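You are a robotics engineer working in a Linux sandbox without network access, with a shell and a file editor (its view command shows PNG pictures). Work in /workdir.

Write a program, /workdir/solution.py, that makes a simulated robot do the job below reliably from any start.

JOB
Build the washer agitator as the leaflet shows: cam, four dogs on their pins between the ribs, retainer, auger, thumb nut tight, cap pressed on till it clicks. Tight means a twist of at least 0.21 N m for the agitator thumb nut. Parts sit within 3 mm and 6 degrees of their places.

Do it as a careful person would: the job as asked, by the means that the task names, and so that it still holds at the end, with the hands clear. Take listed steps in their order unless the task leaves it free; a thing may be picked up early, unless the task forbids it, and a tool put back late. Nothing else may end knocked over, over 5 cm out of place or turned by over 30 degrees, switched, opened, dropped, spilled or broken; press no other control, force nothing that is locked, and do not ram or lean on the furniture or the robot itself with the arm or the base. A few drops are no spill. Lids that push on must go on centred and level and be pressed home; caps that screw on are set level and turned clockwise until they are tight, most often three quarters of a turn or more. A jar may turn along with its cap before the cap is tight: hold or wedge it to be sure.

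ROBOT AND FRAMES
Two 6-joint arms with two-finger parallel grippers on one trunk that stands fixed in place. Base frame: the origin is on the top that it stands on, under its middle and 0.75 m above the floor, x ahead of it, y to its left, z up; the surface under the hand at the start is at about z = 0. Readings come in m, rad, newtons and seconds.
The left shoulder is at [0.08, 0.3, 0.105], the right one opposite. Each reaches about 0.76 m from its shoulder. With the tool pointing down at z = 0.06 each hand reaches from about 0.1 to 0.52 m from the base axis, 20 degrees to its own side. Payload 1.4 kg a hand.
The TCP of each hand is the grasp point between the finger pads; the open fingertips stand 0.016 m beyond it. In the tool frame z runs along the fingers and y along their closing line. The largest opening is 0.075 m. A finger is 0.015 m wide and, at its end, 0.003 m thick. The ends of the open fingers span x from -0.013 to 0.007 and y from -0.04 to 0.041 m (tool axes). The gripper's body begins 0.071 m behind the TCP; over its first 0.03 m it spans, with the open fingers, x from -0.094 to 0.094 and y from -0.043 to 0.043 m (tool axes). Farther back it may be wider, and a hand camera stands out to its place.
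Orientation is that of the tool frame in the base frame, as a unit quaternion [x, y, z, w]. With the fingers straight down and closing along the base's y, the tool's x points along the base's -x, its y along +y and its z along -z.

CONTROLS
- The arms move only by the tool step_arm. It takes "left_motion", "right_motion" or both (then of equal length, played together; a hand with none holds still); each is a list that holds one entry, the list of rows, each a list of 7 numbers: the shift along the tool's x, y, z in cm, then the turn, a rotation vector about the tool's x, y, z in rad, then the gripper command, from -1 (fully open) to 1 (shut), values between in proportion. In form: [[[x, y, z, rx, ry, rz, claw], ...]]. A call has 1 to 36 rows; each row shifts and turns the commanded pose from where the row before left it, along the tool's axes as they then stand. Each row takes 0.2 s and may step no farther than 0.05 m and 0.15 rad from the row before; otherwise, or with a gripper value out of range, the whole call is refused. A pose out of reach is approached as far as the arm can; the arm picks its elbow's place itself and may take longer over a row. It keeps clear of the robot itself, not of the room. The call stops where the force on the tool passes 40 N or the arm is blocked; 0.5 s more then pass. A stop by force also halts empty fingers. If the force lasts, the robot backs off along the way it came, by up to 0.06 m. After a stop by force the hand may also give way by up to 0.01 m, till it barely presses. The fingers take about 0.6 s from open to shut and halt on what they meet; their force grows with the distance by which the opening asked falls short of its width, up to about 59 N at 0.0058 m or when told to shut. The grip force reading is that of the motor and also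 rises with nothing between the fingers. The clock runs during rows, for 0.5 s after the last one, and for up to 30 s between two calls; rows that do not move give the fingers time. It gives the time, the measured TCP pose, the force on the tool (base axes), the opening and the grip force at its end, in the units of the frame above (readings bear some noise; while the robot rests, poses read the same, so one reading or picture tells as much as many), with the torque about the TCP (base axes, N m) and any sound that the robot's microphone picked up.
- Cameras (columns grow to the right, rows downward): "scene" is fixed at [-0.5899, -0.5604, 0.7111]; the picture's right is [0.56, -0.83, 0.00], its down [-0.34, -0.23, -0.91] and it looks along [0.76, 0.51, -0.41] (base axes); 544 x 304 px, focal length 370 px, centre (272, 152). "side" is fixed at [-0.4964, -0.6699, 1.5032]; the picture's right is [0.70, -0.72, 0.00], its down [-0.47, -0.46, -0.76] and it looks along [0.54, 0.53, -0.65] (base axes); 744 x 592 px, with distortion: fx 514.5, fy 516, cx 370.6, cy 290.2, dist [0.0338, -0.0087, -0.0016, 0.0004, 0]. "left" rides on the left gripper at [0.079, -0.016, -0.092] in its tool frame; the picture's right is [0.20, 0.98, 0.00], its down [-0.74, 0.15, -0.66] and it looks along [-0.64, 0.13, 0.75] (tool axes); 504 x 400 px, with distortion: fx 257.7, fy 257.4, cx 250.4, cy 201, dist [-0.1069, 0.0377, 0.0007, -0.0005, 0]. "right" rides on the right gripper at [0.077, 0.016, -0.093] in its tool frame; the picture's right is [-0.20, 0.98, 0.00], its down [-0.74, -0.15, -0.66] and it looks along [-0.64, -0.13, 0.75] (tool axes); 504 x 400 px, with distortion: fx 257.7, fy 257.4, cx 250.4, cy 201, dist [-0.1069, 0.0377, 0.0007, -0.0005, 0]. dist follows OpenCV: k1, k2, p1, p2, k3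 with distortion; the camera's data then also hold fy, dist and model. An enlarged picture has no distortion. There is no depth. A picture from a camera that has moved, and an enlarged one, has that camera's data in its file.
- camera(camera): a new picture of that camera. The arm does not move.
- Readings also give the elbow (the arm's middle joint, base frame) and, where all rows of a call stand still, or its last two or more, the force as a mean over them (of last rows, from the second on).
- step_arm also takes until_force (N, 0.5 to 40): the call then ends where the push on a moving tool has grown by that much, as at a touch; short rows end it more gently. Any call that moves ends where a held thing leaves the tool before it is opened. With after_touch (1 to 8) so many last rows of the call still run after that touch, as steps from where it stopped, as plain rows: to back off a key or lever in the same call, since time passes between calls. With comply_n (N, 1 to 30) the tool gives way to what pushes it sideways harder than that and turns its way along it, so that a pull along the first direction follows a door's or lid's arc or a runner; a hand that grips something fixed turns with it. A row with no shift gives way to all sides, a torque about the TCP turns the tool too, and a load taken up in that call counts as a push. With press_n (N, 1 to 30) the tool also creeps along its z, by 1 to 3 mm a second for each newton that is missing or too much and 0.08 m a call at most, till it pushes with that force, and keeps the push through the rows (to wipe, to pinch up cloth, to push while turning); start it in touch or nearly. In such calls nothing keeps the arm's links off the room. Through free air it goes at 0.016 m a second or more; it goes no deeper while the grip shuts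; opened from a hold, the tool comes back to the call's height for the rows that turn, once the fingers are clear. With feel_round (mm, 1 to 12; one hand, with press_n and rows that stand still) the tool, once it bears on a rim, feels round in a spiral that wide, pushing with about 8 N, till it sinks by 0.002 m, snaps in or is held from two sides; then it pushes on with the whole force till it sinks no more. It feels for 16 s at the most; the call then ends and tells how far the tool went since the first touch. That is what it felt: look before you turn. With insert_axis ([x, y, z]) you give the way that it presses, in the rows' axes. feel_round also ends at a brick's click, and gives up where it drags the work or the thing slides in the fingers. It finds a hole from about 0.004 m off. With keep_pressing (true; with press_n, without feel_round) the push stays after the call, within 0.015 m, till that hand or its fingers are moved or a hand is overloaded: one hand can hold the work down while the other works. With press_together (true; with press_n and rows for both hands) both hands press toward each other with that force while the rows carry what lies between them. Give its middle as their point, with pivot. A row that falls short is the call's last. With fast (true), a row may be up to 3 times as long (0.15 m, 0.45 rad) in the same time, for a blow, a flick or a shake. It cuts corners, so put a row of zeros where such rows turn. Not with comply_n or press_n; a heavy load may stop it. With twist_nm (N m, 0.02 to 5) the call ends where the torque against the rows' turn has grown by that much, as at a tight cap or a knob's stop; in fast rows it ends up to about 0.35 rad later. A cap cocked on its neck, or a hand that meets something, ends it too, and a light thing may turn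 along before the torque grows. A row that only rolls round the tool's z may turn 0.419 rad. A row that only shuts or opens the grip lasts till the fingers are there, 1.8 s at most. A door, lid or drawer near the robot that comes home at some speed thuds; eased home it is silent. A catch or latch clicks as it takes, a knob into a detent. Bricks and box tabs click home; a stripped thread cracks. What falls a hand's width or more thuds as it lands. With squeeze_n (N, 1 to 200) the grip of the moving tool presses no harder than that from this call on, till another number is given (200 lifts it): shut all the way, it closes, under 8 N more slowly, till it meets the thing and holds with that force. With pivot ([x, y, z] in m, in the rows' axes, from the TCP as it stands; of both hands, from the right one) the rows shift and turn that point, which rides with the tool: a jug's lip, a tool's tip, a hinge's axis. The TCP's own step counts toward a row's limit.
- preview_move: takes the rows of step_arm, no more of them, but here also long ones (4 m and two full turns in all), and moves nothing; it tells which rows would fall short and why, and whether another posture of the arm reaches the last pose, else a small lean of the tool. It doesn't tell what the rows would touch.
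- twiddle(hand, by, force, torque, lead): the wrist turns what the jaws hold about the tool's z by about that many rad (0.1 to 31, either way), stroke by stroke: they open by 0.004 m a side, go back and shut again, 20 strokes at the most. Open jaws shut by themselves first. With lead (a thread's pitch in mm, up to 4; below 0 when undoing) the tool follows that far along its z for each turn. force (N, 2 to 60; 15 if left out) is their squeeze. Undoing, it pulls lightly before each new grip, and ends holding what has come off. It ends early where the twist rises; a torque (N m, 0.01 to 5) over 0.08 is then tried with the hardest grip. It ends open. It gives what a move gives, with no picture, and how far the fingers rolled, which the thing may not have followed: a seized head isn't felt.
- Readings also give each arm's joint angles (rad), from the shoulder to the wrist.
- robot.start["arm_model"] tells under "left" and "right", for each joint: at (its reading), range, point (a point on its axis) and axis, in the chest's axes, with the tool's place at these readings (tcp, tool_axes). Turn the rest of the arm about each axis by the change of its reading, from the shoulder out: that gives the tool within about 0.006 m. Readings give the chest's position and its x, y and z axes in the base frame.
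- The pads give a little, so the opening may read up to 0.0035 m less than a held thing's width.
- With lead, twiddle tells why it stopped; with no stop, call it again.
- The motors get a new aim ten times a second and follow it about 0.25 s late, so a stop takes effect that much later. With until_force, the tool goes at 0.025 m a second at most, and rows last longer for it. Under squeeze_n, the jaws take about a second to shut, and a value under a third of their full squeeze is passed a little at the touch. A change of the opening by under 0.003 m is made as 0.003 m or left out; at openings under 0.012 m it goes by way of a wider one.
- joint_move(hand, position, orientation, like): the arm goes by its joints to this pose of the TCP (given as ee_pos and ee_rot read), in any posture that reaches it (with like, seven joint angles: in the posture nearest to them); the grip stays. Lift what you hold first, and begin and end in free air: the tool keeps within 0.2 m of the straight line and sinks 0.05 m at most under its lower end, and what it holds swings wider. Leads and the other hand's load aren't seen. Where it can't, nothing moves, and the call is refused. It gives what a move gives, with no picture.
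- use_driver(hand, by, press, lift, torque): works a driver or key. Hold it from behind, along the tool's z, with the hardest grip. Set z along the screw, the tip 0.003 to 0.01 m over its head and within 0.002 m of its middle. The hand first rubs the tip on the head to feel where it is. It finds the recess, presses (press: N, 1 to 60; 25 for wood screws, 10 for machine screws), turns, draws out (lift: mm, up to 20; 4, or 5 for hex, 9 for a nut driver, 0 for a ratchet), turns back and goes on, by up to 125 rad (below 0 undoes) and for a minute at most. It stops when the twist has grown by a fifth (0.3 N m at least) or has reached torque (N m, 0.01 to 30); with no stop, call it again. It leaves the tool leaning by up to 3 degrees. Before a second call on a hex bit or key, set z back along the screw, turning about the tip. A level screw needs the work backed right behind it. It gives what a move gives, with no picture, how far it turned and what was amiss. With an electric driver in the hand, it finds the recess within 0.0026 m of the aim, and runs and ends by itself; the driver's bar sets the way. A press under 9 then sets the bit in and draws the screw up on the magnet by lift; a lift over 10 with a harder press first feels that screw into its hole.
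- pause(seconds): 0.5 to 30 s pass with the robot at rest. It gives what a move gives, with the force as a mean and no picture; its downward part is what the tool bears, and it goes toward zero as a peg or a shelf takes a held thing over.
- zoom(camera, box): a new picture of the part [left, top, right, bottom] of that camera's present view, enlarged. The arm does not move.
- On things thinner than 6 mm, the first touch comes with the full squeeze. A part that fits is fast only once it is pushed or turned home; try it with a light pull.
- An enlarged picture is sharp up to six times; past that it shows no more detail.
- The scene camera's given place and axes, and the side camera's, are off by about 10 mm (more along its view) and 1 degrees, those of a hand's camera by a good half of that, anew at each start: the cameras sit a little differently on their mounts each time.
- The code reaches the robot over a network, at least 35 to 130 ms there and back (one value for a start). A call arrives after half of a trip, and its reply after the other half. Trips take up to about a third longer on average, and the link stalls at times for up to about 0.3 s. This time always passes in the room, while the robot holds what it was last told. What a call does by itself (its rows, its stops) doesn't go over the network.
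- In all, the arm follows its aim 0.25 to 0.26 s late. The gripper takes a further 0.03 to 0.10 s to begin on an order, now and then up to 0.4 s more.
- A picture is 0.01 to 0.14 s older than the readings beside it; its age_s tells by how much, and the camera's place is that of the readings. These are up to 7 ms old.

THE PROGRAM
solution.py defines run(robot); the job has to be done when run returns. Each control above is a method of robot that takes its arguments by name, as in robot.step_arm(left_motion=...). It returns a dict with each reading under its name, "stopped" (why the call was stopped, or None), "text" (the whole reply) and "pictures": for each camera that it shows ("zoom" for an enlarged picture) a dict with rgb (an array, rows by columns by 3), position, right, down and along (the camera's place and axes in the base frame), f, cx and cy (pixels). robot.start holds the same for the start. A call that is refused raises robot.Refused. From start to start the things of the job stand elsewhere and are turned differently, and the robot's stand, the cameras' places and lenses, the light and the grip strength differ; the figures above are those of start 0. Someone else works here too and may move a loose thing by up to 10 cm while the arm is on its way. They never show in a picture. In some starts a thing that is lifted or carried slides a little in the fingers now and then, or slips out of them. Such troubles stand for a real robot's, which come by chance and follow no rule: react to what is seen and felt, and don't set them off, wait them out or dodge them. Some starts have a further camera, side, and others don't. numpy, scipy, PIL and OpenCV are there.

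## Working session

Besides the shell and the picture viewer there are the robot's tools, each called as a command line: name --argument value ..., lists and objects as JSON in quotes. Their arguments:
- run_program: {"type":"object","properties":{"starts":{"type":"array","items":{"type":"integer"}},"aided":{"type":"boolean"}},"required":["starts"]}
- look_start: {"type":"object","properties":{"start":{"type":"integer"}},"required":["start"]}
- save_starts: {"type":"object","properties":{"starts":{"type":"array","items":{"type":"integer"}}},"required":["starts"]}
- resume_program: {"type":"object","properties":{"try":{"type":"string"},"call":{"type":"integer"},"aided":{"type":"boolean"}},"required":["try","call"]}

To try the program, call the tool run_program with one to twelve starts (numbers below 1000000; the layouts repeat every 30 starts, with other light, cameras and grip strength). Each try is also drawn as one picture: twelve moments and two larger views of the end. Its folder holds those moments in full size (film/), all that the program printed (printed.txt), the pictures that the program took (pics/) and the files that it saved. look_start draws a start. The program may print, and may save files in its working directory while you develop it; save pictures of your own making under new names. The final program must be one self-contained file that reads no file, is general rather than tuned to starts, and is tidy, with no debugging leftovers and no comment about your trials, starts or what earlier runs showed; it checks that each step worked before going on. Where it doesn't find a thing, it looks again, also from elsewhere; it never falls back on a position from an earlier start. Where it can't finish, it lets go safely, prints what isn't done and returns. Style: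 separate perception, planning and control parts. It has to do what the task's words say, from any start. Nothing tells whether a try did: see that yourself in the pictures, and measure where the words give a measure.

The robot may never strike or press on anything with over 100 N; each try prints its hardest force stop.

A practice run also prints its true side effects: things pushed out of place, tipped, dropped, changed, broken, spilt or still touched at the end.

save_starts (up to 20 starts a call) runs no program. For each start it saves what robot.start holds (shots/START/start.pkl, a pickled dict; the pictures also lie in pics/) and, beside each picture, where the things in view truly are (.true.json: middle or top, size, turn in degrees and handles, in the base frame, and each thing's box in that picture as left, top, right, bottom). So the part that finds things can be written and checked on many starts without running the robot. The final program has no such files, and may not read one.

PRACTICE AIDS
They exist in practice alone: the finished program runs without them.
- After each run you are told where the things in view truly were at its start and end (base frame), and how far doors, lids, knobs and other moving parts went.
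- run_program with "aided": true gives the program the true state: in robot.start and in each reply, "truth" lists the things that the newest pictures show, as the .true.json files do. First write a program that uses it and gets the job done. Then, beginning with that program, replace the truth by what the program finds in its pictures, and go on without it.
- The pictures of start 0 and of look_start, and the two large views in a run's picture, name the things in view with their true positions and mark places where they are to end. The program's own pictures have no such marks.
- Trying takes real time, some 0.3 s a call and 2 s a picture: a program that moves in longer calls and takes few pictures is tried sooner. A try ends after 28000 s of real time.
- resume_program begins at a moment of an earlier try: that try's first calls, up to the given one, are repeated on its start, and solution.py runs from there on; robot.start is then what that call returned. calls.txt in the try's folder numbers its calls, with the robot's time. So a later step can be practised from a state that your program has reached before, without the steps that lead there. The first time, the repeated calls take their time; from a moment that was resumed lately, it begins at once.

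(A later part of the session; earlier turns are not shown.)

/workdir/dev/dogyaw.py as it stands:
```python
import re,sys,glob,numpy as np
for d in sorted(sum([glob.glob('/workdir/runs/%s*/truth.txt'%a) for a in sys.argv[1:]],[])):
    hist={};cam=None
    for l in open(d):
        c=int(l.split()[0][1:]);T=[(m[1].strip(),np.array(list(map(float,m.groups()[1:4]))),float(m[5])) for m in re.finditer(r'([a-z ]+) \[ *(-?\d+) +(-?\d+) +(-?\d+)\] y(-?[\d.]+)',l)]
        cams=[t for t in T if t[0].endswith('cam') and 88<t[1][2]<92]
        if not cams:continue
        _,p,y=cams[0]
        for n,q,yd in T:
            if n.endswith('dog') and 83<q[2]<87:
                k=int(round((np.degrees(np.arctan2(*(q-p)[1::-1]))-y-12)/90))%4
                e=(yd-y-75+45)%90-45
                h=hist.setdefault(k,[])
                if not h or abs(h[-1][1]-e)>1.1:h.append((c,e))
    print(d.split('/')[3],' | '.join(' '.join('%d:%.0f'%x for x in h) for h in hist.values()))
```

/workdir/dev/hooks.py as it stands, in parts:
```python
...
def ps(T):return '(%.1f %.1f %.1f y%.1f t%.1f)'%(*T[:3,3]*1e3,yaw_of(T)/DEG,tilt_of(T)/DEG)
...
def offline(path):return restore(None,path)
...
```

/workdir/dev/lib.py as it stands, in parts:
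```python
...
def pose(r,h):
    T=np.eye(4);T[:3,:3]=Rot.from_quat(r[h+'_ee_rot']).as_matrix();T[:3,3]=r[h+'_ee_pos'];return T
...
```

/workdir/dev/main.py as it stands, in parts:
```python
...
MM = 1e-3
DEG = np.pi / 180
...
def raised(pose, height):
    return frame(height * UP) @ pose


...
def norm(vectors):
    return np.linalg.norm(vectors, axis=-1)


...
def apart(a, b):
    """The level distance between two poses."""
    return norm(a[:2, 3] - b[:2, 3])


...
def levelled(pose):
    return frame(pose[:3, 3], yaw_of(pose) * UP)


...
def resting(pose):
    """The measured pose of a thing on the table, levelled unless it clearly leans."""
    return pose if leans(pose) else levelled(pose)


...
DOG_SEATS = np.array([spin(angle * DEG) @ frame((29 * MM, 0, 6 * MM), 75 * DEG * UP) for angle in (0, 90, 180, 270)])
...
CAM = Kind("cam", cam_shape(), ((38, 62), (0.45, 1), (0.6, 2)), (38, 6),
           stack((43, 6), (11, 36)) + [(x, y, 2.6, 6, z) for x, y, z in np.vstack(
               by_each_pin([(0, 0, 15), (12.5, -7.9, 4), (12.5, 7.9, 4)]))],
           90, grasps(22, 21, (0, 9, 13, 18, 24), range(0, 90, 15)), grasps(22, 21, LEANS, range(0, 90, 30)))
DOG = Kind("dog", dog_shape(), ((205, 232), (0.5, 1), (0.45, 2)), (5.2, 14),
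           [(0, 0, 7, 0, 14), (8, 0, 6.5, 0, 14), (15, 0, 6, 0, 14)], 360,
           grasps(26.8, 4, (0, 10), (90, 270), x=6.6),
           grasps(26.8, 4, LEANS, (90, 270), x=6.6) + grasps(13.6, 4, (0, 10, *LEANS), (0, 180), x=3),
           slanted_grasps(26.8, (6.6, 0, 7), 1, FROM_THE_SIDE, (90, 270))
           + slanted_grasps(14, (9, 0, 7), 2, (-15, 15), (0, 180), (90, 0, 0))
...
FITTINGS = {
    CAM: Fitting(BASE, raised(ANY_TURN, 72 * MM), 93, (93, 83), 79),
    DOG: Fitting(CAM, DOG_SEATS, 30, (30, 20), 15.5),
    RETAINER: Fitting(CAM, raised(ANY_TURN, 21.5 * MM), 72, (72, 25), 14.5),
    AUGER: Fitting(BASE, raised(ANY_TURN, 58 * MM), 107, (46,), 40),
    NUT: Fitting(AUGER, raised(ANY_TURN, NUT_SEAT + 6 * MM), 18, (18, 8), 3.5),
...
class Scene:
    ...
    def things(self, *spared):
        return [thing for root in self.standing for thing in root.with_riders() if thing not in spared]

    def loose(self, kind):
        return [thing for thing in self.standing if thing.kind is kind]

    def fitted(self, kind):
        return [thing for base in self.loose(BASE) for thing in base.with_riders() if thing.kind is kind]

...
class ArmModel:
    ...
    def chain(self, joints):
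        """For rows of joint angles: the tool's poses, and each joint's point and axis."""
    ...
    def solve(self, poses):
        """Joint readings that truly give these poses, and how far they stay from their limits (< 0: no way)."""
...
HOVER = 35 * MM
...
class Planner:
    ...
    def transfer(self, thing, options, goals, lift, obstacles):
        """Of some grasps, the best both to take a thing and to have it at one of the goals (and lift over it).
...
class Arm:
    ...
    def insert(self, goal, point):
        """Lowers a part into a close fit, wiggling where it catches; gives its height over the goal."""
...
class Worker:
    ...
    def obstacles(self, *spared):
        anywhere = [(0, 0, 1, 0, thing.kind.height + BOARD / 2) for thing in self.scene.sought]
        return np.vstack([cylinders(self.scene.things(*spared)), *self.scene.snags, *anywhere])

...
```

```bash
cd /workdir; cat src/40_model.py; cat dev/hooks.py; cat dev/mc.py; ls runs/037_start104 | head -50
```

```text
# ======================================================================================
# Perception: where the hand truly is
# ======================================================================================

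JOINTS = [0, 1, 3, 4, 5, 6]  # the readings that belong to real joints
ELBOW_FOLD = 2.19  # folded farther, the hand meets the upper arm
SHOULDER_LEAN = -0.87  # leant back farther, the wrist comes over the first joint's axis and the arm sways


class ArmModel:
    """An arm's kinematics, as its readings have them and as its camera shows them to be."""
    DOUBT = np.r_[0.01, 0.015, 0.025, 0.045, 0.045, 0.045, [1.5 * MM] * 3, [0.008] * 3, 3 * MM]

    def __init__(self, start, hand):
        given = start["arm_model"][hand]
        chest = np.array(start["chest position"])
        self.home, self.limits = np.array(given["at"])[JOINTS], np.array(given["range"])[JOINTS]
        self.limits[1, 0], self.limits[2, 1] = SHOULDER_LEAN, ELBOW_FOLD
        self.points, self.axes = np.array(given["point"])[JOINTS] + chest, unit(np.array(given["axis"])[JOINTS])
        self.home_tool = frame(given["tcp"] + chest, Rotation.from_matrix(np.transpose(given["tool_axes"])).as_rotvec())
        self.errors = np.zeros(13)  # the joints' zero errors, the tool's shift and turn on the wrist, and a height
        self.sightings = []

    def chain(self, joints):
        """For rows of joint angles: the tool's poses, and each joint's point and axis."""
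        moved = np.tile(np.eye(4), (len(joints), 1, 1))
        points, axes = [], []
        for point, axis, angles in zip(self.points, self.axes, (joints - self.home).T):
            points.append(moved[:, :3, :3] @ point + moved[:, :3, 3])
            axes.append(moved[:, :3, :3] @ axis)
            link = np.tile(np.eye(4), (len(joints), 1, 1))
            link[:, :3, :3] = Rotation.from_rotvec(angles[:, None] * axis).as_matrix()
            link[:, :3, 3] = point - link[:, :3, :3] @ point
            moved = moved @ link
        return moved @ self.home_tool, np.stack(points, 1), np.stack(axes, 1)

    def read_poses(self, joints):
        return self.chain(joints)[0]

    def anchor(self, errors):
        """The shift of the whole arm that leaves the tool's place at the start as it is read."""
        return frame(offset(self.home_tool, self.read_poses(self.home[None] + errors[:6])[0])[:3] + errors[12] * UP)

    def true_poses(self, joints, errors=None):
        errors = self.errors if errors is None else errors
        return self.anchor(errors) @ self.read_poses(joints + errors[:6]) @ frame(errors[6:9], errors[9:12])

    def true_wrists(self, joints):
        """Where the two big joints behind the hand are."""
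        return apply(self.anchor(self.errors), self.chain(joints + self.errors[:6])[1][:, 3:5])

    def corrected(self, joints, poses, errors=None):
        """The true poses that go with these joint and pose readings."""
        return self.true_poses(joints, errors) @ inverse(self.read_poses(joints)) @ poses

    def azimuth(self, points):
        return np.arctan2(*(points[..., :2] - self.points[0, :2]).T[::-1])

    def solve(self, poses):
        """Joint readings that truly give these poses, and how far they stay from their limits (< 0: no way)."""
        goals = inverse(self.anchor(self.errors)) @ poses @ inverse(frame(self.errors[6:9], self.errors[9:12]))
        joints = np.tile((0, 0.3, 1.5, 1.3, np.pi / 2, 0), (len(goals), 1))
        joints[:, 0] = self.azimuth(goals[:, :3, 3])
        joints[:, 5] = (joints[:, 0] - np.arctan2(goals[:, 1, 0], goals[:, 0, 0])) % (2 * np.pi) - np.pi
        joints[:, [0, 5]] *= np.sign(self.axes[0, 2])
        for _ in range(14):
            reached, points, axes = self.chain(joints)
            miss = offset(goals, reached) * (1, 1, 1, 0.2, 0.2, 0.2)
            rates = np.concatenate([np.cross(axes, reached[:, None, :3, 3] - points), 0.2 * axes], 2)
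            step = np.linalg.solve(rates @ rates.transpose(0, 2, 1) + 1e-5 * np.eye(6), rates @ miss[..., None])[..., 0]
            joints += step / np.maximum(1, 2 * np.abs(step).max(1, keepdims=True))
        joints -= self.errors[:6]
        room = np.minimum(joints - self.limits[:, 0], self.limits[:, 1] - joints).min(1)
        return joints, np.where(norm(miss) < 0.2 * MM, room, -1)

    def learn(self, joints, pose, seen, information, landmark):
        """Adds a sighting of an upright landmark, given in the tool's frame, and estimates the errors anew."""
        doubt = inverse(information + np.eye(6)) + np.diag([0.5 * MM] * 3 + [0.004] * 3) ** 2
        self.sightings.append((joints, pose, seen, np.linalg.cholesky(inverse(doubt)).T, landmark))
        joints, poses, seen, weights, landmarks = zip(*self.sightings)
        joints, poses, seen, weights = map(np.array, (joints, poses, seen, weights))
        distinct = list(dict.fromkeys(landmarks))
        which = [distinct.index(landmark) for landmark in landmarks]

        def places(unknowns):
            return np.array([nudge(landmark.pose, np.r_[x, y, 0, 0, 0, yaw])
                             for landmark, (x, y, yaw) in zip(distinct, unknowns[13:].reshape(-1, 3))])

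        def misfit(unknowns):
            expected = inverse(self.corrected(joints, poses, unknowns[:13])) @ places(unknowns)[which]
            return np.r_[(weights @ offset(expected, seen)[..., None]).ravel(), unknowns[:13] / self.DOUBT]

        best = least_squares(misfit, np.r_[self.errors, np.zeros(3 * len(distinct))], loss="soft_l1", f_scale=2,
                             x_scale=0.01).x
        self.errors = best[:13]
        for landmark, place in zip(distinct, places(best)):
            landmark.pose = place


"""dev-only instrumentation: logs fits, saves overlays and state"""
import sys,pickle,time,os,traceback,builtins,io
import main
from main import *
np.set_printoptions(suppress=True,linewidth=200,precision=1)
N=[0];CALLS=[0];TRUTH=[];JOB=[None]
_out=[None]
def log(*a):
    if _out[0] is None:_out[0]=open('log.txt','a',buffering=1)
    builtins.print(*a,file=_out[0])
def say(*a):log('!! c%d'%CALLS[0],*a);builtins.print('c%d'%CALLS[0],*a)
main.print=say
def all_kinds():return [k for k in vars(main).values() if isinstance(k,Kind)]+list(getattr(main,'POSTURES',[]))
def name_of(shape):
    for k in all_kinds():
        if shape[0] is k.shape[0]:return k.name
    return 'fingers'
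class Pk(pickle.Pickler):
    def persistent_id(s,o):
        if isinstance(o,Kind):return ('kind',o.name)
        if isinstance(o,list) and o and isinstance(o[0],Lathe):
            for k in all_kinds():
                if o is k.shape:return ('shape',k.name)
        if JOB[0] is not None and o is JOB[0].link.robot:return ('robot','')
class Un(pickle.Unpickler):
    robot=None
    def persistent_load(s,p):
        if p[0]=='robot':return s.robot
        k={k.name:k for k in all_kinds()}[p[1]];return k if p[0]=='kind' else k.shape
def slim(view):
    v=copy.copy(view);v.rgb=cv2.imencode('.webp',(view.rgb*255).round().clip(0,255).astype(np.uint8),[cv2.IMWRITE_WEBP_QUALITY,101])[1];v.lab=None
    for key in('edge_field','colours'):v.__dict__.pop(key,None)
    return v
def fat(v):
    v.rgb=cv2.imdecode(v.rgb,1).astype(np.float32)/255;v.lab=cv2.cvtColor(v.rgb,cv2.COLOR_RGB2Lab);return v
def overlay(view,items):
    im=(np.clip(view.rgb,0,1)*255).astype(np.uint8).copy()
    for shape,pose,col in items:
        P,_=view.outline(shape,pose,6)
        for u in view.pixels(apply(pose,P)):cv2.circle(im,tuple(np.round(u*16).astype(int)),12,col,-1,cv2.LINE_AA,4)
    return im
def ps(T):return '(%.1f %.1f %.1f y%.1f t%.1f)'%(*T[:3,3]*1e3,yaw_of(T)/DEG,tilt_of(T)/DEG)
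def keep(view,n,items,text,data):
    N[0]+=1;os.makedirs('fits',exist_ok=True);im=overlay(view,items)
    cv2.putText(im,'%d %s'%(N[0],text),(4,390),0,.6,(255,0,255),2);cv2.imwrite('fits/%03d.jpg'%N[0],im[...,::-1])
    with open('fits/%03d.pkl'%N[0],'wb') as f:Pk(f).dump((slim(view),n,*data))
_track=main.track
def track_(view,shape,expected,*a,**k):
    t=time.process_time();f=_track(view,shape,expected,*a,**k);n=name_of(shape);d=offset(f.pose,expected);t=time.process_time()-t
    keep(view,n,[(shape,f.pose,(255,0,0))],'%s %.2f'%(n,f.score),(expected,a,k,f))
    log('  #%d c%d %s %s %.2f'%(N[0],CALLS[0],sys._getframe(1).f_code.co_name,n,f.score),ps(f.pose),'d',d[:3]*1e3,d[3:]/DEG,'%.1fs'%t)
    return f
main.track=track=track_
_detect=main.detect
def detect_(view,kind,*a,**k):
    t=time.process_time();fs=_detect(view,kind,*a,**k);t=time.process_time()-t
    keep(view,kind.name,[(kind.shape,f.pose,(255,0,0)) for f in fs],'detect '+kind.name,(None,a,k,fs))
    log('  #%d c%d detect %s'%(N[0],CALLS[0],kind.name),*['%.2f %s'%(f.score,ps(f.pose)) for f in fs],'%.1fs'%t);return fs
main.detect=detect=detect_
_anyhow=main.fit_anyhow
def anyhow_(view,kind,place):
    t=time.process_time();f=_anyhow(view,kind,place);t=time.process_time()-t
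    keep(view,kind.name,[(kind.shape,f.pose,(255,0,0))],'any %s %.2f'%(kind.name,f.score),(place,(),{},f))
    log('  #%d c%d anyhow %s %.2f'%(N[0],CALLS[0],kind.name,f.score),ps(f.pose),'mid',apply(f.pose,kind.middle)*1e3,'from',place*1e3,'%.1fs'%t);return f
main.fit_anyhow=anyhow_
def skin(k):return k.skin
def extent(k):return k.middle,k.radius
class OldFit(tuple):
    def __new__(c,*a):return main.Fit(*a) if len(a)==4 else main.Fit(a[0],a[1],0,a[2])
Un.find_class=lambda s,m,n:OldFit if n=='Fit' else pickle.Unpickler.find_class(s,m,n)
def load_fit(run,i):
    v,n,expected,a,k,f=Un(open('%s/fits/%03d.pkl'%(run,i),'rb')).load()
    return fat(v),{k.name:k for k in all_kinds()}.get(n),expected,a,k,f
_call=Link.call
def call_(self,control,**k):
    CALLS[0]+=1
    if CALLS[0]>1900:raise SystemExit('too many calls')
    r=_call(self,control,**k)
    if r.get('stopped'):log('  c%d STOP'%CALLS[0],r['stopped'])
    if r.get('heard'):log('  c%d HEARD'%CALLS[0],r['heard'])
    for line in r.get('text','').split('\n'):
        if control=='step_arm' and not line.startswith(('left','right','time_s','chest','truth','stops so far','heard','stopped','head pan')):log('  c%d TEXT'%CALLS[0],line[:300])
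    if r.get('truth'):
        TRUTH[:]=r['truth']
        with open('truth.txt','a') as f:builtins.print('c%d'%CALLS[0],truths(),file=f)
    return r
def truths(near=None):
    return '; '.join('%s %s y%s t%s'%(t['name'].replace('agitator ',''),(np.array(t['centre'])*1e3).round().astype(int),t.get('yaw'),t.get('tilt')) for t in TRUTH
        if ('agitator' in t['name'] or 'retainer' in t['name']) and 'leaflet' not in t['name'] and (near is None or norm(np.array(t['centre'][:2])-near[:2])<.06))
Link.call=call_
def after(cls,name,fn):
    old=getattr(cls,name)
    def new(self,*a,**k):
        c=CALLS[0];r=old(self,*a,**k)
        try:s=fn(self,r,*a,**k)
        except Exception as e:s=('LOGERR',repr(e))
        if s:log('   c%d-%d %s'%(c+1,CALLS[0],name),*s)
        return r
    setattr(cls,name,new)
lag=lambda a:offset(a.read_pose,a.aim)
after(Arm,'drive',lambda a,r,path,*x:(norm(lag(a)[:3])>.009 or norm(lag(a)[3:])>.04) and('SHORT',a.hand,lag(a)*1e3,a.joints/DEG,path[-1]/DEG))
after(Arm,'shut',lambda a,r,*x:('%.1f mm %.0f N'%(a.opening*1e3,a.reading('gripper_force')),))
after(Arm,'settle',lambda a,r,goal,point=np.zeros(3),within=.0007:within<.0011 and(a.miss(goal,point)*1e3,'lag',lag(a)[:3]*1e3))
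after(Arm,'lower',lambda a,r,goal,point,**k:(a.miss(goal,point)*1e3,'lag',lag(a)[:3]*1e3,'F',a.reading('force')))
after(Arm,'wiggle',lambda a,r,radius:(radius*1e3,ps(a.tool),'F',a.reading('force')))
after(Arm,'swing',lambda a,r,c,angle,*x,**k:angle<0 and('%.0f'%(angle/DEG),r,ps(a.tool),'F',a.reading('force'),'T',a.reading('torque')*100,'op %.1f'%(a.opening*1e3)))
after(Arm,'push_down',lambda a,r,f:(f,ps(a.tool),'F',a.reading('force')))
after(Worker,'calibrate',lambda w,r,*x:(w.arm.model.errors[:6]/DEG,w.arm.model.errors[6:9]*1e3,w.arm.model.errors[9:12]/DEG,w.arm.model.errors[12:]*1e3))
after(Worker,'check_seat',lambda w,r,part,guide,seat:(offset(part.pose,levelled(guide.pose)@seat)*(1e3,1e3,1e3,1/DEG,1/DEG,1/DEG),truths(part.pose[:3,3])))
after(Worker,'start_thread',lambda w,r,*a:(ps(w.arm.tool),w.arm.reading('force')))
after(Worker,'shift_base',lambda w,r,base,step:(step*1e3,ps(base.pose)))
after(Arm,'twist',lambda a,r:('%.2f'%r,))
after(Worker,'take',lambda w,r,t,*x:(w.arm.hand,t.kind.name,ps(t.pose)))
def save(job,tag):
    d=dict(vars(job));d['steps']=len(job.steps)
    if d.get('middle_view'):d['middle_view']=slim(d['middle_view'])
    r=job.link.readings;job.link.readings={k:v for k,v in r.items() if k not in('pictures','truth')}
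    with open('state_%s.pkl'%tag,'wb') as f:Pk(f).dump((d,CALLS[0],N[0]))
    job.link.readings=r
def restore(robot,path):
    u=Un(open(path,'rb'));u.robot=robot;d,CALLS[0],N[0]=u.load()
    job=Job.__new__(Job);W,A,L=main.Worker,main.Arm,main.Link;main.Worker=main.Arm=main.Link=lambda *a:None
    try:job.__init__(robot)
    finally:main.Worker,main.Arm,main.Link=W,A,L
    d['steps']=job.steps[-d['steps']:]
    if d.get('middle_view'):fat(d['middle_view'])
    vars(job).update(d);job.setbacks=0;vars(job.scene).setdefault('snags',[])
    for w in(job.left,job.right):w.arm.model.limits[1,0]=SHOULDER_LEAN
    for w in(job.left,job.right):w.arm.model.errors=np.r_[w.arm.model.errors,0][:13]
    job.workers=[job.left,job.right];JOB[0]=job;return job
def offline(path):return restore(None,path)
_attempt=Job.attempt
def attempt_(job,name,step):
    JOB[0]=job;log('== c%d %s t=%.0f cpu=%.0f wall=%s rss=%d'%(CALLS[0],name,job.link.readings['time_s'],time.process_time(),time.strftime('%H:%M:%S'),__import__('resource').getrusage(0).ru_maxrss/1024));save(job,'c%d'%CALLS[0]);return _attempt(job,name,step)
Job.attempt=attempt_
_recover=Worker.recover
def recover_(w):
    save(JOB[0],'r%d'%CALLS[0]);log('== c%d recover'%CALLS[0],w.arm.hand,'opening %.1f'%(w.arm.opening*1e3));return _recover(w)
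Worker.recover=recover_
"""offline feasibility of the plans over the layouts, with things moved"""
import sys;sys.path.insert(0,'/workdir/dev')
import main;from main import *
import hooks,layouts,time
rng=np.random.default_rng(int(sys.argv[2]) if len(sys.argv)>2 else 0)
NAMES={'agitator base':BASE,'agitator cam':CAM,'agitator dog':DOG,'dog retainer':RETAINER,'agitator auger':AUGER,'agitator thumb nut':NUT,'agitator cap':CAP}
class Bare:
    def __init__(s,T):s.R=[t for t in T if 'board' in t['name'] or 'leaflet' in t['name']];s.base=[t for t in T if t['name']=='agitator base'][0]['centre'][:2]
    def share_of_colour(s,c,P):
        ok=norm(P[...,:2]-s.base)>.1
        for t in s.R:
            q=(P-t['centre'])@spin(t['yaw']*DEG)[:3,:3];ok&=~((abs(q[...,0])<t['size'][0]/2)&(abs(q[...,1])<t['size'][1]/2))
        return ok.mean(1)
def place(job,thing):
    """a mover's displacement that keeps clear of other things"""
    for _ in range(200):
        d=rng.uniform(.04,.1)*ring(1,0,360)[rng.integers(360)];p=thing.pose[:3,3]+d
        R=norm(thing.kind.skin[:,:2]).max()
        others=[t for t in job.scene.things() if t not in thing.with_riders()]
        c=clearance(np.array([frame(p)]),np.array([.01*UP]),cylinders(others))[0]
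        b=job.middle_view.base;job.middle_view.base=(9,9);sh=job.middle_view.share_of_colour(0,p[None,None]+ring(R,0,16))[0];job.middle_view.base=b
        if (c>R+.005 or c>=.0999 and R>.09) and (sh==1 or sh==0 and thing.kind is not BASE) and .13<p[0]<.45:
            p[2]=0 if sh==1 else BOARD;thing.move_to(frame(p,(yaw_of(thing.pose)+rng.uniform(-.4,.4))*UP));return
def fake(job,events):
    def take(w,thing,options,goals,lift):
        if job.pending and job.pending[0] is thing.kind and (job.pending[1] or w is job.right):
            job.pending=None;place(job,thing);events.append('moved %s %s'%(thing.kind.name,hooks.ps(thing.pose)));raise Setback('moved')
        m,g,turn=w.planner.transfer(thing,options,goals,lift,w.obstacles(thing))
        if g is None:raise Setback('no grasp '+thing.kind.name+hooks.ps(thing.pose))
        if options is not thing.kind.grasps:events.append('spare %s %s w%.0f p%.0f'%(w.arm.hand[0],thing.kind.name,g.width*1e3,180-tilt_of(g.tool)/DEG))
        job.scene.standing.remove(thing);w.arm.load=Thing(thing.kind,inverse(g.tool));w.arm.link.readings[w.arm.hand+'_opening']=g.width
    def put_down(w,goals):
        t=Thing(w.arm.load.kind,goals[w.best_goal(goals,HOVER)]);w.arm.load=None;job.scene.standing.append(t);return t
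    def thread_on(w,guide,seats,fitting):
        seat=seats[w.best_goal(levelled(guide.pose)@seats,fitting.clear)];w.put=levelled(guide.pose)@seat;return seat
    def release(w):
        t=Thing(w.arm.load.kind,w.put);w.arm.load=None;job.scene.standing.append(t);return t
    def turn_cam(w,cam,angle):
        g,a,b=w.widest_arc(cam.pose[:3,3],HUB_GRASPS)
        if a-b<abs(angle):events.append('camarc %.0f'%((a-b)/DEG))
        cam.move_to(cam.pose@spin(np.clip(angle,b-a,a-b)));events.append('turn')
    def screw(w,nut):
        g,a,b=w.widest_arc(nut.pose[:3,3],NUT.grasps)
        if a-b<120*DEG:events.append('nutarc %.0f p%.0f'%((a-b)/DEG,180-tilt_of(g.tool)/DEG))
    def start_thread(w,a,seats):thread_on(w,a,seats,FITTINGS[NUT]);return release(w)
    W=main.Worker
    W.take,W.put_down,W.thread_on,W.release,W.turn_cam,W.start_thread=take,put_down,thread_on,release,turn_cam,start_thread
    W.screw_home=screw
    def shift(w,base,step):base.move_to(frame(step)@base.pose);events.append('shift %s'%(step*1e3))
    W.shift_base=shift
    W.let_go=W.check_seat=W.park=W.press_home=lambda *a:None
def trial(s,mode):
    job=hooks.offline('/workdir/runs/026_start2/state_c53.pkl');T=layouts.truth(s);job.scene.standing[:]=[];job.middle_view=Bare(T)
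    for w in job.workers:w.arm.model.errors=rng.normal(size=13)*ArmModel.DOUBT*.7
    for t in T:
        k=NAMES.get(t['name'])
        if k:
            p=frame((*t['centre'][:2],t['foot_top_z'][0]),t['yaw']*DEG*UP)
            job.scene.standing.append(Thing(k,p@frame((-.0066,0,0)) if k is DOG else p))
    ev=[];job.pending=None
    if mode=='base':b,=job.scene.loose(BASE);place(job,b);job.middle_view.base=b.pose[:2,3];ev.append('base '+hooks.ps(b.pose))
    elif mode=='part':job.pending=([CAM,DOG,DOG,RETAINER,AUGER,NUT,CAP][rng.integers(7)],rng.integers(2))
    fake(job,ev)
    for name,step in job.steps:
        if 'dog' in name and not job.scene.loose(DOG):continue
        for n in range(2):
            try:job.place_base();step();break
            except Setback as e:
                if str(e)!='moved':return ev+['FAIL %s: %s'%(name,e)]
    return ev
if __name__=='__main__':
  for s in (map(int,sys.argv[3:]) if len(sys.argv)>3 else range(30)):
    t=time.time();ev=trial(s,sys.argv[1]);print(s,'%.0fs'%(time.time()-t),'turns',ev.count('turn'),[e for e in ev if e!='turn'],flush=True)
calls.txt
film
film.png
fits
log.txt
pics
printed.txt
solution.py
state_c141.pkl
state_c2.pkl
state_c205.pkl
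state_c25.pkl
state_c53.pkl
state_r232.pkl
state_r238.pkl
state_r244.pkl
state_r250.pkl
state_r256.pkl
state_r262.pkl
state_r268.pkl
state_r274.pkl
truth.txt
```

```bash
cd /workdir; sed -n 228,245p runs/037_start104/calls.txt | cut -c1-200; cat > tmp/q104.py <<'E'
import sys;sys.path.insert(0,'/workdir/dev')
import main;from main import *
import hooks,traceback
job=hooks.offline('/workdir/runs/037_start104/state_r238.pkl')
for t in job.scene.things():print(t.kind.name,hooks.ps(t.pose))
w=job.right;print(hooks.ps(w.arm.tool),w.arm.joints/DEG)
(cam,)=job.scene.fitted(CAM)
free = np.array([seat for seat in DOG_SEATS if all(apart(cam.pose @ seat, dog.pose) > 15 * MM for dog in cam.riders)])
goals=levelled(cam.pose)@free;lift=FITTINGS[DOG].clear
part = min(job.scene.loose(DOG), key=lambda thing: apart(thing.pose, goals[0]));print('part',hooks.ps(part.pose))
m,g,turn=w.planner.transfer(part,DOG.grasps,goals,lift,w.obstacles(part));print(m,g and hooks.ps(g.tool),turn)
T=raised(part.pose@turn@g.tool,HOVER);print(hooks.ps(T),w.arm.model.solve(T[None]))
T=raised(resting(part.pose)@turn@g.tool,HOVER);print(hooks.ps(T),w.arm.model.solve(T[None]))
E
python3 tmp/q104.py; grep -n "def resting" -A8 src/*.py; grep -n "def leans" -A5 src/*.py
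```

```text
228 337.9 s step_arm
229 339.4 s step_arm
230 339.5 s zoom
231 343.1 s step_arm
232 344.3 s step_arm
233 345.2 s joint_move
234 346.2 s step_arm
235 347.1 s step_arm
236 350.4 s step_arm
237 350.5 s zoom
238 352.3 s step_arm
239 353.2 s joint_move
240 354.2 s step_arm
241 355.0 s step_arm
242 355.9 s step_arm
243 356.0 s zoom
244 357.8 s step_arm
245 358.7 s joint_move
base (236.6 -23.7 0.1 y-1.9 t0.3)
cam (236.6 -23.7 72.7 y-16.0 t0.8)
dog (264.5 -31.7 78.7 y58.9 t0.0)
auger (292.0 -356.6 6.2 y-102.0 t1.0)
cap (310.1 -475.3 5.9 y-4.3 t0.6)
thumb nut (224.8 -460.2 4.9 y-0.1 t0.2)
retainer (224.0 236.4 6.2 y0.3 t0.1)
dog (316.6 318.7 2.7 y0.2 t0.2)
dog (317.0 371.4 2.7 y0.1 t0.1)
dog (310.3 120.2 1.1 y120.7 t1.2)
(203.1 -64.3 174.5 y-122.6 t170.3) [57.   3.3 88.9 79.3 91.   0.4]
part (310.3 120.2 1.1 y120.7 t1.2)
2.4115183962127444 (6.6 2.9 20.7 y90.0 t170.0) [[1. 0. 0. 0.]
 [0. 1. 0. 0.]
 [0. 0. 1. 0.]
 [0. 0. 0. 1.]]
(304.7 124.6 56.8 y-149.3 t171.2) (array([[1. , 1.2, 0.3, 1.6, 1.7, 0.5]]), array([-1.]))
(304.4 124.4 56.8 y-149.3 t170.0) (array([[1. , 1.1, 0.5, 1.5, 1.7, 0.5]]), array([0.1]))
src/10_geometry.py:104:def resting(pose):
src/10_geometry.py-105-    """The measured pose of a thing on the table, levelled unless it clearly leans."""
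src/10_geometry.py-106-    return pose if leans(pose) else levelled(pose)
src/10_geometry.py-107-
src/10_geometry.py-108-
src/10_geometry.py-109-def ring(radius, height, count):
src/10_geometry.py-110-    angles = np.arange(count) * 2 * np.pi / count
src/10_geometry.py-111-    return np.c_[radius * np.cos(angles), radius * np.sin(angles), np.full(count, height)]
src/10_geometry.py-112-
src/10_geometry.py:100:def leans(pose):
src/10_geometry.py-101-    return tilt_of(pose) > 4 * DEG
src/10_geometry.py-102-
src/10_geometry.py-103-
src/10_geometry.py-104-def resting(pose):
src/10_geometry.py-105-    """The measured pose of a thing on the table, levelled unless it clearly leans."""
```

```bash
cd /workdir; cat > tmp/q104b.py <<'E'
import sys;sys.path.insert(0,'/workdir/dev')
import main;from main import *
import hooks,traceback
job=hooks.offline('/workdir/runs/037_start104/state_r238.pkl')
m=job.right.arm.model
np.set_printoptions(precision=3)
print(m.limits)
for e in np.arange(0,1.0,.1):
    q=np.array([[0,.5,e,1,1.57,0]]);_,P,_=m.chain(q);print('%.1f %.1f'%(e,norm(P[0,3]-P[0,1])*1e3))
E
python3 tmp/q104b.py; cat src/25_kinds.py; python3 dev/dogyaw.py 037
```

```text
[[-2.583  3.019]
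 [-0.87   2.059]
 [ 0.035  2.19 ]
 [-1.536  1.536]
 [ 0.035  3.107]
 [-2.059  2.059]]
0.0 512.6
0.1 515.0
0.2 516.2
0.3 516.0
0.4 514.6
0.5 511.9
0.6 507.9
0.7 502.7
0.8 496.2
0.9 488.4
# ======================================================================================
# The parts
# ======================================================================================

Grasp = namedtuple("Grasp", "tool width")  # the tool's pose in the part's frame, and the width between the pads


@dataclass(eq=False)
class Kind:
    name: str
    shape: list  # pieces; the first is the round body, with its origin at the middle of its foot
    colour: tuple  # ranges of hue, saturation and value, the table being white
    patch: tuple  # radius and height (mm) of a ring on its upper side that has this colour
    bulk: list  # cylinders that enclose it: x, y, radius, bottom, top (mm)
    period: int = 0  # degrees of turn after which it looks the same; 0 when round
    grasps: list = ()  # to fit it with,
    spare_grasps: list = ()  # further ones, only to move it from an awkward place,
    tipping_grasps: list = ()  # and ones to stand it up again
    upset: int = 40  # degrees by which it may be tilted and still be picked up
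    count: int = 1

    @cached_property
    def skin(self):
        """Points over its surface."""
        rings = []
        for x, y, radius, bottom, top in np.array(self.bulk) * MM:
            rings += [ring(r, bottom, 6 + int(r / 0.0015)) + (x, y, 0) for r in np.arange(radius, 0, -0.012)]
            rings.append(ring(radius, top, 6 + int(radius / 0.0015)) + (x, y, 0))
        return np.vstack(rings)

    @cached_property
    def middle(self):
        return (self.skin.min(0) + self.skin.max(0)) / 2

    @cached_property
    def radius(self):
        """Of a ball round its middle."""
        return norm(self.skin - self.middle).max()

    @cached_property
    def height(self):
        return self.skin[:, 2].max()

    @cached_property
    def symmetries(self):
        return ANY_TURN[::max(1, self.period // 15)]


def grasps(width, tip, pitches, headings=(0,), x=0):
    """Grasps from above whose fingertips end tip mm over the part's foot."""
    return [Grasp(frame((x * MM, 0, tip * MM)) @ hand_frame((0, 0, 0), heading * DEG, pitch * DEG)
                  @ frame(-5.5 * np.tan(abs(pitch) * DEG) * MM * UP - FINGERTIPS), width * MM)
            for heading in headings for pitch in pitches]


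def slanted_grasps(width, middle, depth, pitches, headings=(0,), turn=(0, 0, 0)):
    """Grasps, all turned about the part's middle, whose fingertips end depth mm beyond that."""
    centre = frame(np.array(middle) * MM, np.array(turn) * DEG)
    return [Grasp(centre @ hand_frame((0, 0, 0), heading * DEG, pitch * DEG) @ frame(depth * MM * UP - FINGERTIPS),
                  width * MM) for heading in headings for pitch in pitches]


def stack(*tiers):
    """Coaxial cylinders from the foot up, each given by its radius and top."""
    return [(0, 0, radius, 0, top) for radius, top in tiers]


LEANS = (-36, -28, -20, -10, 20, 30, 40)
FROM_THE_SIDE = (-90, -68, -60, -52, -45, 54, 60, 68, 75, 90)
FROM_BELOW = (-148, -142, -136, 144, 150, 156)
BASE = Kind("base", base_shape(), ((185, 240), (0.1, 0.6), (0.2, 0.85)), (80, 23),
            stack((100, 21), (88, 25), (75, 29), (62, 33), (49, 72), (5, 151))
            + [(x, y, 6, 0, z) for r, top in ((54, 55), (63, 52), (72, 49), (81, 45), (90, 39))
               for x, y, z in around(ring(r, top, 4), 45)],
            90, grasps(7.5, 128, (0, 10, 20, 30)), upset=0)
CAM = Kind("cam", cam_shape(), ((38, 62), (0.45, 1), (0.6, 2)), (38, 6),
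           stack((43, 6), (11, 36)) + [(x, y, 2.6, 6, z) for x, y, z in np.vstack(
               by_each_pin([(0, 0, 15), (12.5, -7.9, 4), (12.5, 7.9, 4)]))],
           90, grasps(22, 21, (0, 9, 13, 18, 24), range(0, 90, 15)), grasps(22, 21, LEANS, range(0, 90, 30)))
DOG = Kind("dog", dog_shape(), ((205, 232), (0.5, 1), (0.45, 2)), (5.2, 14),
           [(0, 0, 7, 0, 14), (8, 0, 6.5, 0, 14), (15, 0, 6, 0, 14)], 360,
           grasps(26.8, 4, (0, 10), (90, 270), x=6.6),
           grasps(26.8, 4, LEANS, (90, 270), x=6.6) + grasps(13.6, 4, (0, 10, *LEANS), (0, 180), x=3),
           slanted_grasps(26.8, (6.6, 0, 7), 1, FROM_THE_SIDE, (90, 270))
           + slanted_grasps(14, (9, 0, 7), 2, (-15, 15), (0, 180), (90, 0, 0))
           + slanted_grasps(14, (9, 0, 7), 2, (-15, 15), (0, 180), (-90, 0, 0)), upset=90, count=4)
RETAINER = Kind("retainer", retainer_shape(), ((0, 360), (0, 0.2), (0.35, 0.85)), (31, 3),
                stack((41, 3), (16, 17)), 0, grasps(32, 5.5, (0, 10, 17, 24)), grasps(32, 5.5, LEANS))
AUGER = Kind("auger", auger_shape(), ((0, 360), (0, 0.15), (0.8, 2)), (14, 84),
             stack((61, 42), (49, 50), (38, 60), (26, 84)), 360,
             grasps(52, 65, (20, 27, 34, 41), range(0, 360, 20)), grasps(52, 65, (-20, -10, 0, 10)))
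NUT = Kind("thumb nut", nut_shape(), ((0, 360), (0, 0.45), (0, 0.36)), (7, 15),
           stack((14, 15)), 0, grasps(28, 4.5, (5, 10, 14, 18, 24, 30)), grasps(28, 4.5, (0, *LEANS)),
           slanted_grasps(28, (0, 0, 7.5), 3, FROM_THE_SIDE + FROM_BELOW)
           + slanted_grasps(15, (0, 0, 7.5), 6, (-15, 0, 15), (90, 270), (0, 90, 0)), upset=180)
CAP = Kind("cap", cap_shape(), ((168, 200), (0.4, 1), (0.3, 1.2)), (15, 31),
           stack((26.5, 31)), 0, grasps(52.5, 14, (0, 10, 17, 24)), grasps(52.5, 14, LEANS),
           slanted_grasps(52.5, (0, 0, 13), 4, FROM_THE_SIDE + FROM_BELOW)
           + slanted_grasps(30, (0, 0, 15), 0, (-15, 0, 15), (90, 270), (0, 90, 0)), upset=180)
KINDS = [BASE, AUGER, CAM, RETAINER, CAP, DOG, NUT]  # in the order of their size

ANY_TURN = np.array([spin(angle * DEG) for angle in range(0, 360, 15)])
HUB_GRASPS = grasps(22, 25, (0, 10, 20))  # to turn the cam with the dogs on it
NUT_SEAT = 84 * MM  # over the auger's foot, when screwed home


class Fitting:
    """How a part goes onto its guide, in heights over its seat (mm).

    At clear it passes over the guide, at looks it is sighted together with it, at mouth the close fit begins.
    """

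    def __init__(self, guide, seats, clear, looks, mouth):
        self.guide, self.seats = guide, seats
        self.clear, self.looks, self.mouth = clear * MM, np.array(looks) * MM, mouth * MM


FITTINGS = {
    CAM: Fitting(BASE, raised(ANY_TURN, 72 * MM), 93, (93, 83), 79),
    DOG: Fitting(CAM, DOG_SEATS, 30, (30, 20), 15.5),
    RETAINER: Fitting(CAM, raised(ANY_TURN, 21.5 * MM), 72, (72, 25), 14.5),
    AUGER: Fitting(BASE, raised(ANY_TURN, 58 * MM), 107, (46,), 40),
    NUT: Fitting(AUGER, raised(ANY_TURN, NUT_SEAT + 6 * MM), 18, (18, 8), 3.5),
    CAP: Fitting(AUGER, raised(ANY_TURN, 77 * MM), 37, (37, 14), 7),
}


@dataclass(eq=False)
class Thing:
    kind: Kind
    pose: np.ndarray
    riders: list = field(default_factory=list)  # the parts that are fitted onto it

    @property
    def middle(self):
        return apply(self.pose, self.kind.middle)

    @property
    def ground(self):
        """The point under its middle at the height of its lowest point."""
        return np.r_[self.middle[:2], apply(resting(self.pose), self.kind.skin)[:, 2].min()]

    def move_to(self, pose):
        for rider in self.riders:
            rider.move_to(levelled(pose) @ inverse(levelled(self.pose)) @ rider.pose)
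        self.pose = pose

    def with_riders(self):
        return [self] + [thing for rider in self.riders for thing in rider.with_riders()]


class Scene:
    """The things outside the hands. Of one that is sought, the pose only tells where to begin looking."""

    def __init__(self):
        sides = {BASE: -0.14, AUGER: -0.44, CAP: -0.44, NUT: -0.44, CAM: 0.27, RETAINER: 0.27, DOG: 0.27}
        self.sought = [Thing(kind, frame((0.28, sides[kind], 0))) for kind in KINDS for _ in range(kind.count)]
        self.standing = []
        self.snags = []  # cylinders where the fingertips have come down on something unknown

    def things(self, *spared):
        return [thing for root in self.standing for thing in root.with_riders() if thing not in spared]

    def loose(self, kind):
        return [thing for thing in self.standing if thing.kind is kind]

    def fitted(self, kind):
        return [thing for base in self.loose(BASE) for thing in base.with_riders() if thing.kind is kind]

    def lose(self, thing):
        self.standing.remove(thing)
        self.sought.append(thing)

    def find(self, thing, pose):
        """Takes a sought thing to stand at a pose, turned as little as its looks allow."""
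        thing.move_to(max(pose @ thing.kind.symmetries, key=lambda alike: np.trace(alike @ inverse(thing.pose))))
        self.sought.remove(thing)
        self.standing.append(thing)

    def correct(self, thing, pose):
        """Gives a thing its measured pose; all that it is built together with shifts along."""
        for root in self.standing:
            if thing in root.with_riders():
                root.move_to(frame(offset(pose, thing.pose)[:3] * (1, 1, 0)) @ root.pose)
        thing.move_to(pose)

    def join(self, part, guide):
        self.standing.remove(part)
        guide.riders.append(part)


037_start100 195:0 | 255:0 | 312:0 316:2 335:4 | 394:0
037_start104 198:-1
037_start109 191:0 | 248:0 | 304:-1 325:1 490:-1 | 378:0
037_start78 198:-1 602:3 | 259:-1 343:1 | 346:6 391:-1 406:1 | 466:0
037_start88 205:0 353:2 | 264:0 | 334:-1 | 419:0
037_start89 220:-3 309:-5 | 291:0 373:2 437:0 | 368:0 | 440:0
037_start90 226:2 644:4 | 280:-1 | 339:0 | 423:-1
037_start91 213:-1 | 279:0 | 365:0 381:-2 | 439:-1
037_start92 203:0 366:-2 | 263:0 485:-2 | 348:0 | 423:0
037_start93 227:1 375:-4 | 288:0 | 357:-1 | 447:0
037_start94 207:1 | 272:-1 | 334:1 355:-1 | 408:0
037_start97 224:0 306:-2 | 287:0 305:-2 | 377:0 | 455:-1
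```

```bash
cd /workdir; for s in 100 78; do echo "--- $s"; cat runs/037_start$s/printed.txt; grep -n -B14 -A12 '^!!' runs/037_start$s/log.txt | cut -c1-210 | head -60; done
```

```text
--- 100
c320 Trying to fit dog 4: no free way for the arm.
c709 The agitator is built.
119-   c292-292 settle [-0.2  0.2 -0.6 -8.9  0.5 -3. ] lag [0.5 1.1 3.4]
120-   c293-293 shut 25.7 mm 27 N
121-  #77 c295 sight_load dog 0.79 (-1.6 -6.6 23.2 y89.5 t178.8) d [-1.1  0.   3.4] [-0.4  0.7 -0.3] 0.3s
122-   c286-295 take right dog (149.9 4.7 3.8 y-165.4 t0.3)
123-  #78 c297 sight_load dog 0.74 (-1.4 -6.5 23.0 y89.5 t178.9) d [ 0.1  0.  -0.2] [-0.  -0.1 -0. ] 0.3s
124-  #79 c299 sight cam 0.77 (276.9 -161.8 71.6 y-19.6 t0.3) d [-1.  -1.2 -0. ] [ 0.1  0.2 -0.2] 0.7s
125-  #80 c302 sight_load dog 0.76 (-1.5 -6.5 23.0 y89.4 t178.8) d [-0.  0.  0.] [-0.1  0.  -0.1] 0.3s
126-  #81 c303 sight cam 0.74 (277.1 -161.3 71.9 y-19.7 t0.2) d [0.2 0.5 0.2] [ 0.   0.2 -0.1] 0.7s
127-   c304-304 settle [ 0.3  0.2 -0.6 -1.1 -2.8 -2.7] lag [ 0.9 -0.4  1.7]
128-   c305-314 lower [-0.3  0.1 -0.5 -6.9  5.4 -4.4] lag [ 0.6 -0.3  7.9] F [0.1 1.4 7.4]
129-  #82 c318 sight dog 0.71 (249.1 -151.1 77.2 y-122.1 t0.1) d [-1.   0.5 -1.2] [-0.   0.1  2.4] 0.3s
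130-  #83 c319 sight cam 0.75 (276.6 -160.9 71.9 y-19.6 t0.1) d [-0.5  0.4  0. ] [0.1 0.  0.1] 0.7s
131-   c318-319 check_seat [-0.1  0.  -0.7 -0.   0.1  2.5] base [ 276 -161   76] y124.0 t0; cam [ 276 -162   90] y161.0 t0; dog [ 245 -158   85] y-122.0 t0; dog [ 307 -166   85] y55.0 t0; dog [ 280 -131   85] y
132-== c319 fit dog 4 t=457 cpu=72 wall=10:15:17 rss=216
133:!! c320 Trying to fit dog 4: no free way for the arm.
134-== c320 recover right opening 36.9
135-  #84 c325 sight base 0.78 (277.5 -160.7 -0.3 y33.0 t0.1) d [ 0.9  0.2 -0.1] [-0.  -0.1 -0.2] 0.3s
136-  #85 c328 sight cam 0.79 (277.6 -161.1 71.6 y-19.9 t0.1) d [ 0.1 -0.5 -0.2] [-0.1 -0.1 -0. ] 0.7s
137-   c332-332 swing -30 False (277.4 -160.7 112.1 y-177.1 t179.5) F [ 0.2 -0.8 -0.4] T [ 4. -2.  1.] op 36.9
138-  #86 c333 sight cam 0.75 (277.5 -160.8 71.5 y-19.9 t0.2) d [-0.1  0.4 -0.1] [-0.2 -0.1 -0. ] 0.6s
139-   c334-333 settle [ 0.1 -0.   0.4  4.4 -7.4 -5.8] lag [-0.3  0.9 -0.4]
140-   c334-334 shut 21.4 mm 7 N
141-  #87 c339 sight cam 0.75 (276.3 -161.1 71.5 y34.7 t0.1) d [-1.2 -0.3  0. ] [-0.   0.1 -5.4] 0.7s
142-  #88 c343 sight dog 0.79 (379.2 271.6 9.5 y-15.8 t0.3) d [ 2.2 -0.8  0.4] [-0.2 -0.1 -0.1] 0.5s
143-   c347-347 settle [-0.3  0.1 -0.2 -1.9  7.4 -1.9] lag [ 1.7 -0.2  4. ]
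144-   c348-348 shut 26.0 mm 21 N
145-  #89 c350 sight_load dog 0.68 (-0.5 6.7 22.0 y-89.4 t168.8) d [-0.8  0.1  1.8] [0.3 0.9 0.6] 0.3s
--
304-   c691-692 check_seat [-0.1  0.2  0.5 -0.   0.   1.6] base [ 276 -161   76] y124.0 t0; cam [ 276 -161   90] y-145.0 t0; dog [ 300 -183   85] y20.0 t0; dog [ 256 -184   85] y-66.0 t0; dog [ 297 -138   85] y
305-== c692 press the cap home t=1005 cpu=117 wall=10:40:01 rss=216
306-   c693-693 shut 0.0 mm 0 N
307-  #147 c695 sight cap 0.76 (277.0 -158.8 135.1 y34.5 t0.1) d [-0.3  0.4  0.4] [-0.1  0.   0.2] 0.3s
308-   c696-697 settle [-0.5 -0.  -0.3 -2.5  0.2  0.4] lag [-0.2 -0.4  2.2]
309-   c698-701 lower [-0.4 -0.4 -1.2 -8.6 13.   0.8] lag [0.1 0.  6.9] F [0.8 0.1 5.5]
310-   c702-702 push_down 10 (274.2 -160.4 182.4 y-147.0 t165.7) F [ 1.8 -0.9 13. ]
311-   c703-703 push_down 14 (274.1 -160.6 182.1 y-146.9 t164.6) F [ 0.6 -0.6 15.2]
312-  c704 HEARD snap
313-   c704-704 push_down 18 (273.7 -161.3 181.0 y-147.0 t163.6) F [-0.7 -0.7 19.4]
314-  #148 c707 sight cap 0.83 (277.1 -159.7 133.8 y33.8 t0.1) d [ 0.1 -0.9 -1.3] [ 0.  -0.1 -0.8] 0.2s
315-  #149 c708 sight auger 0.81 (277.1 -159.8 57.6 y48.3 t0.1) d [-0.  -0.1 -0.1] [0.  0.1 0.6] 0.3s
316-   c707-708 check_seat [ -0.   -0.   -0.9   0.1  -0.1 -13.9] base [ 276 -161   76] y124.0 t0; cam [ 276 -161   90] y-145.0 t0; dog [ 300 -183   85] y20.0 t0; dog [ 256 -184   85] y-66.0 t0; dog [ 297 -138  
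317-== c708 take the hands away t=1028 cpu=119 wall=10:41:49 rss=216
318:!! c709 The agitator is built.
--- 78
c358 Trying to fit dog 3: the dog does not lie in its seat.
c814 The agitator is built.
131-  #82 c326 sight cam 0.69 (181.9 -78.8 72.3 y122.6 t0.5) d [ 1.3  0.2 -0.3] [0.3 0.4 0.2] 0.7s
132-  #83 c329 sight_load dog 0.83 (1.1 -6.4 18.3 y90.0 t178.4) d [ 0.2  0.1 -0.2] [ 0.  -0.1  0.1] 0.3s
133-  #84 c330 sight cam 0.72 (182.4 -78.6 72.1 y122.6 t0.6) d [ 0.5  0.3 -0.2] [ 0.3  0.5 -0. ] 0.6s
134-   c331-335 settle [ 0.   0.2  1.   6.7 -2.7 -1.7] lag [-1.2 -1.7 -0.9]
135-   c336-338 lower [ -1.7  -1.9 -15.7  -6.6   5.5   0.3] lag [1.4 1.4 4.8] F [1.5 2.2 5.4]
136-   c339-339 wiggle 2.5 (206.9 -55.0 112.0 y-162.6 t177.8) F [-0.3 -0.9  2. ]
137-   c340-340 wiggle 4.0 (207.1 -56.6 112.0 y-162.5 t177.6) F [-0.8 -1.6  2.2]
138-   c341-341 wiggle 5.5 (206.1 -59.0 107.9 y-162.6 t178.1) F [-1.5 -4.  -0.6]
139-   c342-349 lower [-0.9  1.4 -0.2 -0.9  8.4  4.4] lag [ 0.5 -1.7  9.3] F [1.7 1.9 7.8]
140-  #85 c353 sight dog 0.68 (208.1 -65.6 77.5 y106.4 t0.4) d [ 0.3 -1.2 -0.8] [-0.2  0.3 -1. ] 0.4s
141-  #86 c354 sight cam 0.70 (181.5 -78.4 72.3 y115.9 t0.6) d [-0.9  0.2  0.2] [ 0.3  0.5 -6.7] 0.6s
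142-  #87 c356 sight dog 0.71 (208.8 -65.2 77.8 y106.7 t0.6) d [0.7 0.4 0.3] [0.1 0.6 0.4] 0.3s
143-  #88 c357 sight cam 0.74 (182.3 -78.4 72.4 y115.9 t0.4) d [ 0.8 -0.   0. ] [0.3 0.3 0. ] 0.6s
144-  #89 c358 sight dog 0.73 (208.8 -65.2 77.9 y106.7 t0.6) d [-0.   0.   0.1] [ 0.   0.6 -0. ] 0.3s
145:!! c358 Trying to fit dog 3: the dog does not lie in its seat.
146-== c358 recover right opening 33.8
147-  #90 c363 sight base 0.72 (179.7 -78.0 0.5 y-9.3 t0.4) d [-2.6  0.4  0.7] [0.2 0.4 0.1] 0.3s
148-  #91 c366 sight dog 0.70 (207.7 -65.0 77.0 y106.5 t0.1) d [-1.1  0.2 -0.9] [ 0.   0.1 -0.2] 0.5s
149-   c370-371 settle [-0.2 -0.4 -0.4 -4.2  1.7  1.5] lag [0.4 0.3 3.9]
150-   c372-372 shut 25.8 mm 22 N
151-  #92 c374 sight_load dog 0.87 (1.3 -6.5 17.0 y88.3 t178.4) d [ 0.6  0.1 -1.2] [-0.4  1.5 -1.6] 0.3s
152-   c364-374 take right dog (207.7 -65.0 77.0 y106.5 t0.1)
153-  #93 c376 sight_load dog 0.88 (1.3 -6.4 17.0 y88.2 t178.3) d [ 0.1  0.1 -0.1] [-0.2  0.1 -0.1] 0.3s
154-  #94 c377 sight cam 0.71 (181.3 -79.4 72.1 y116.8 t0.6) d [ 1.6 -1.4 -0.9] [0.3 0.5 0.7] 0.7s
155-  #95 c380 sight_load dog 0.88 (1.3 -6.4 17.0 y88.2 t178.3) d [-0.1 -0.   0.1] [-0. -0. -0.] 0.3s
156-  #96 c381 sight cam 0.70 (181.0 -78.9 72.2 y117.0 t0.5) d [-0.3  0.5  0.1] [0.3 0.4 0.2] 0.7s
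157-   c382-383 settle [-0.1  0.1  0.2 -1.1  1.8  2.3] lag [-0.5  0.9  0.6]
--
350-   c796-797 check_seat [0.8 0.1 0.2 0.2 0.4 0.8] base [179 -84  76] y-100.0 t0; cam [180 -84  90] y114.0 t0; dog [162 -59  85] y-171.0 t0; dog [ 198 -109   85] y10.0 t0; dog [ 155 -103   85] y-78.0 t0; dog 
351-== c797 press the cap home t=1183 cpu=151 wall=10:49:02 rss=216
352-   c798-798 shut 0.4 mm 0 N
353-  #165 c800 sight cap 0.73 (181.2 -79.1 135.4 y51.8 t0.6) d [0.5 0.3 0.1] [0.2 0.5 0.8] 0.2s
354-   c801-802 settle [ 0.1 -0.2 -0.8 -1.3  0.4  0.3] lag [ 0.6 -0.5  2.2]
355-   c803-806 lower [  0.2   0.1  -1.9 -13.8   7.4  -4.8] lag [-0.5 -0.8  7.1] F [-1.   0.8  6.3]
356-   c807-807 push_down 10 (179.1 -82.3 183.0 y-118.5 t165.8) F [-1.   0.8 13.3]
357-   c808-808 push_down 14 (178.7 -82.5 182.6 y-118.6 t164.8) F [-0.9 -0.9 15. ]
358-  c809 HEARD snap
359-   c809-809 push_down 18 (178.6 -83.1 181.7 y-118.6 t164.0) F [-0.9 -1.7 20.2]
360-  #166 c812 sight cap 0.84 (181.8 -79.5 134.2 y51.9 t0.5) d [ 0.6 -0.4 -1.2] [0.4 0.4 0.1] 0.3s
361-  #167 c813 sight auger 0.79 (181.2 -79.1 58.2 y64.8 t0.5) d [-0.6  0.4 -0.1] [ 0.3  0.4 -0.4] 0.3s
362-   c812-813 check_seat [  0.   -0.   -1.2   0.3   0.4 -13.3] base [179 -84  76] y-100.0 t0; cam [180 -84  90] y114.0 t0; dog [162 -59  85] y-171.0 t0; dog [ 198 -109   85] y10.0 t0; dog [ 155 -103   85] y-7
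363-== c813 take the hands away t=1208 cpu=153 wall=10:51:12 rss=216
364:!! c814 The agitator is built.
```

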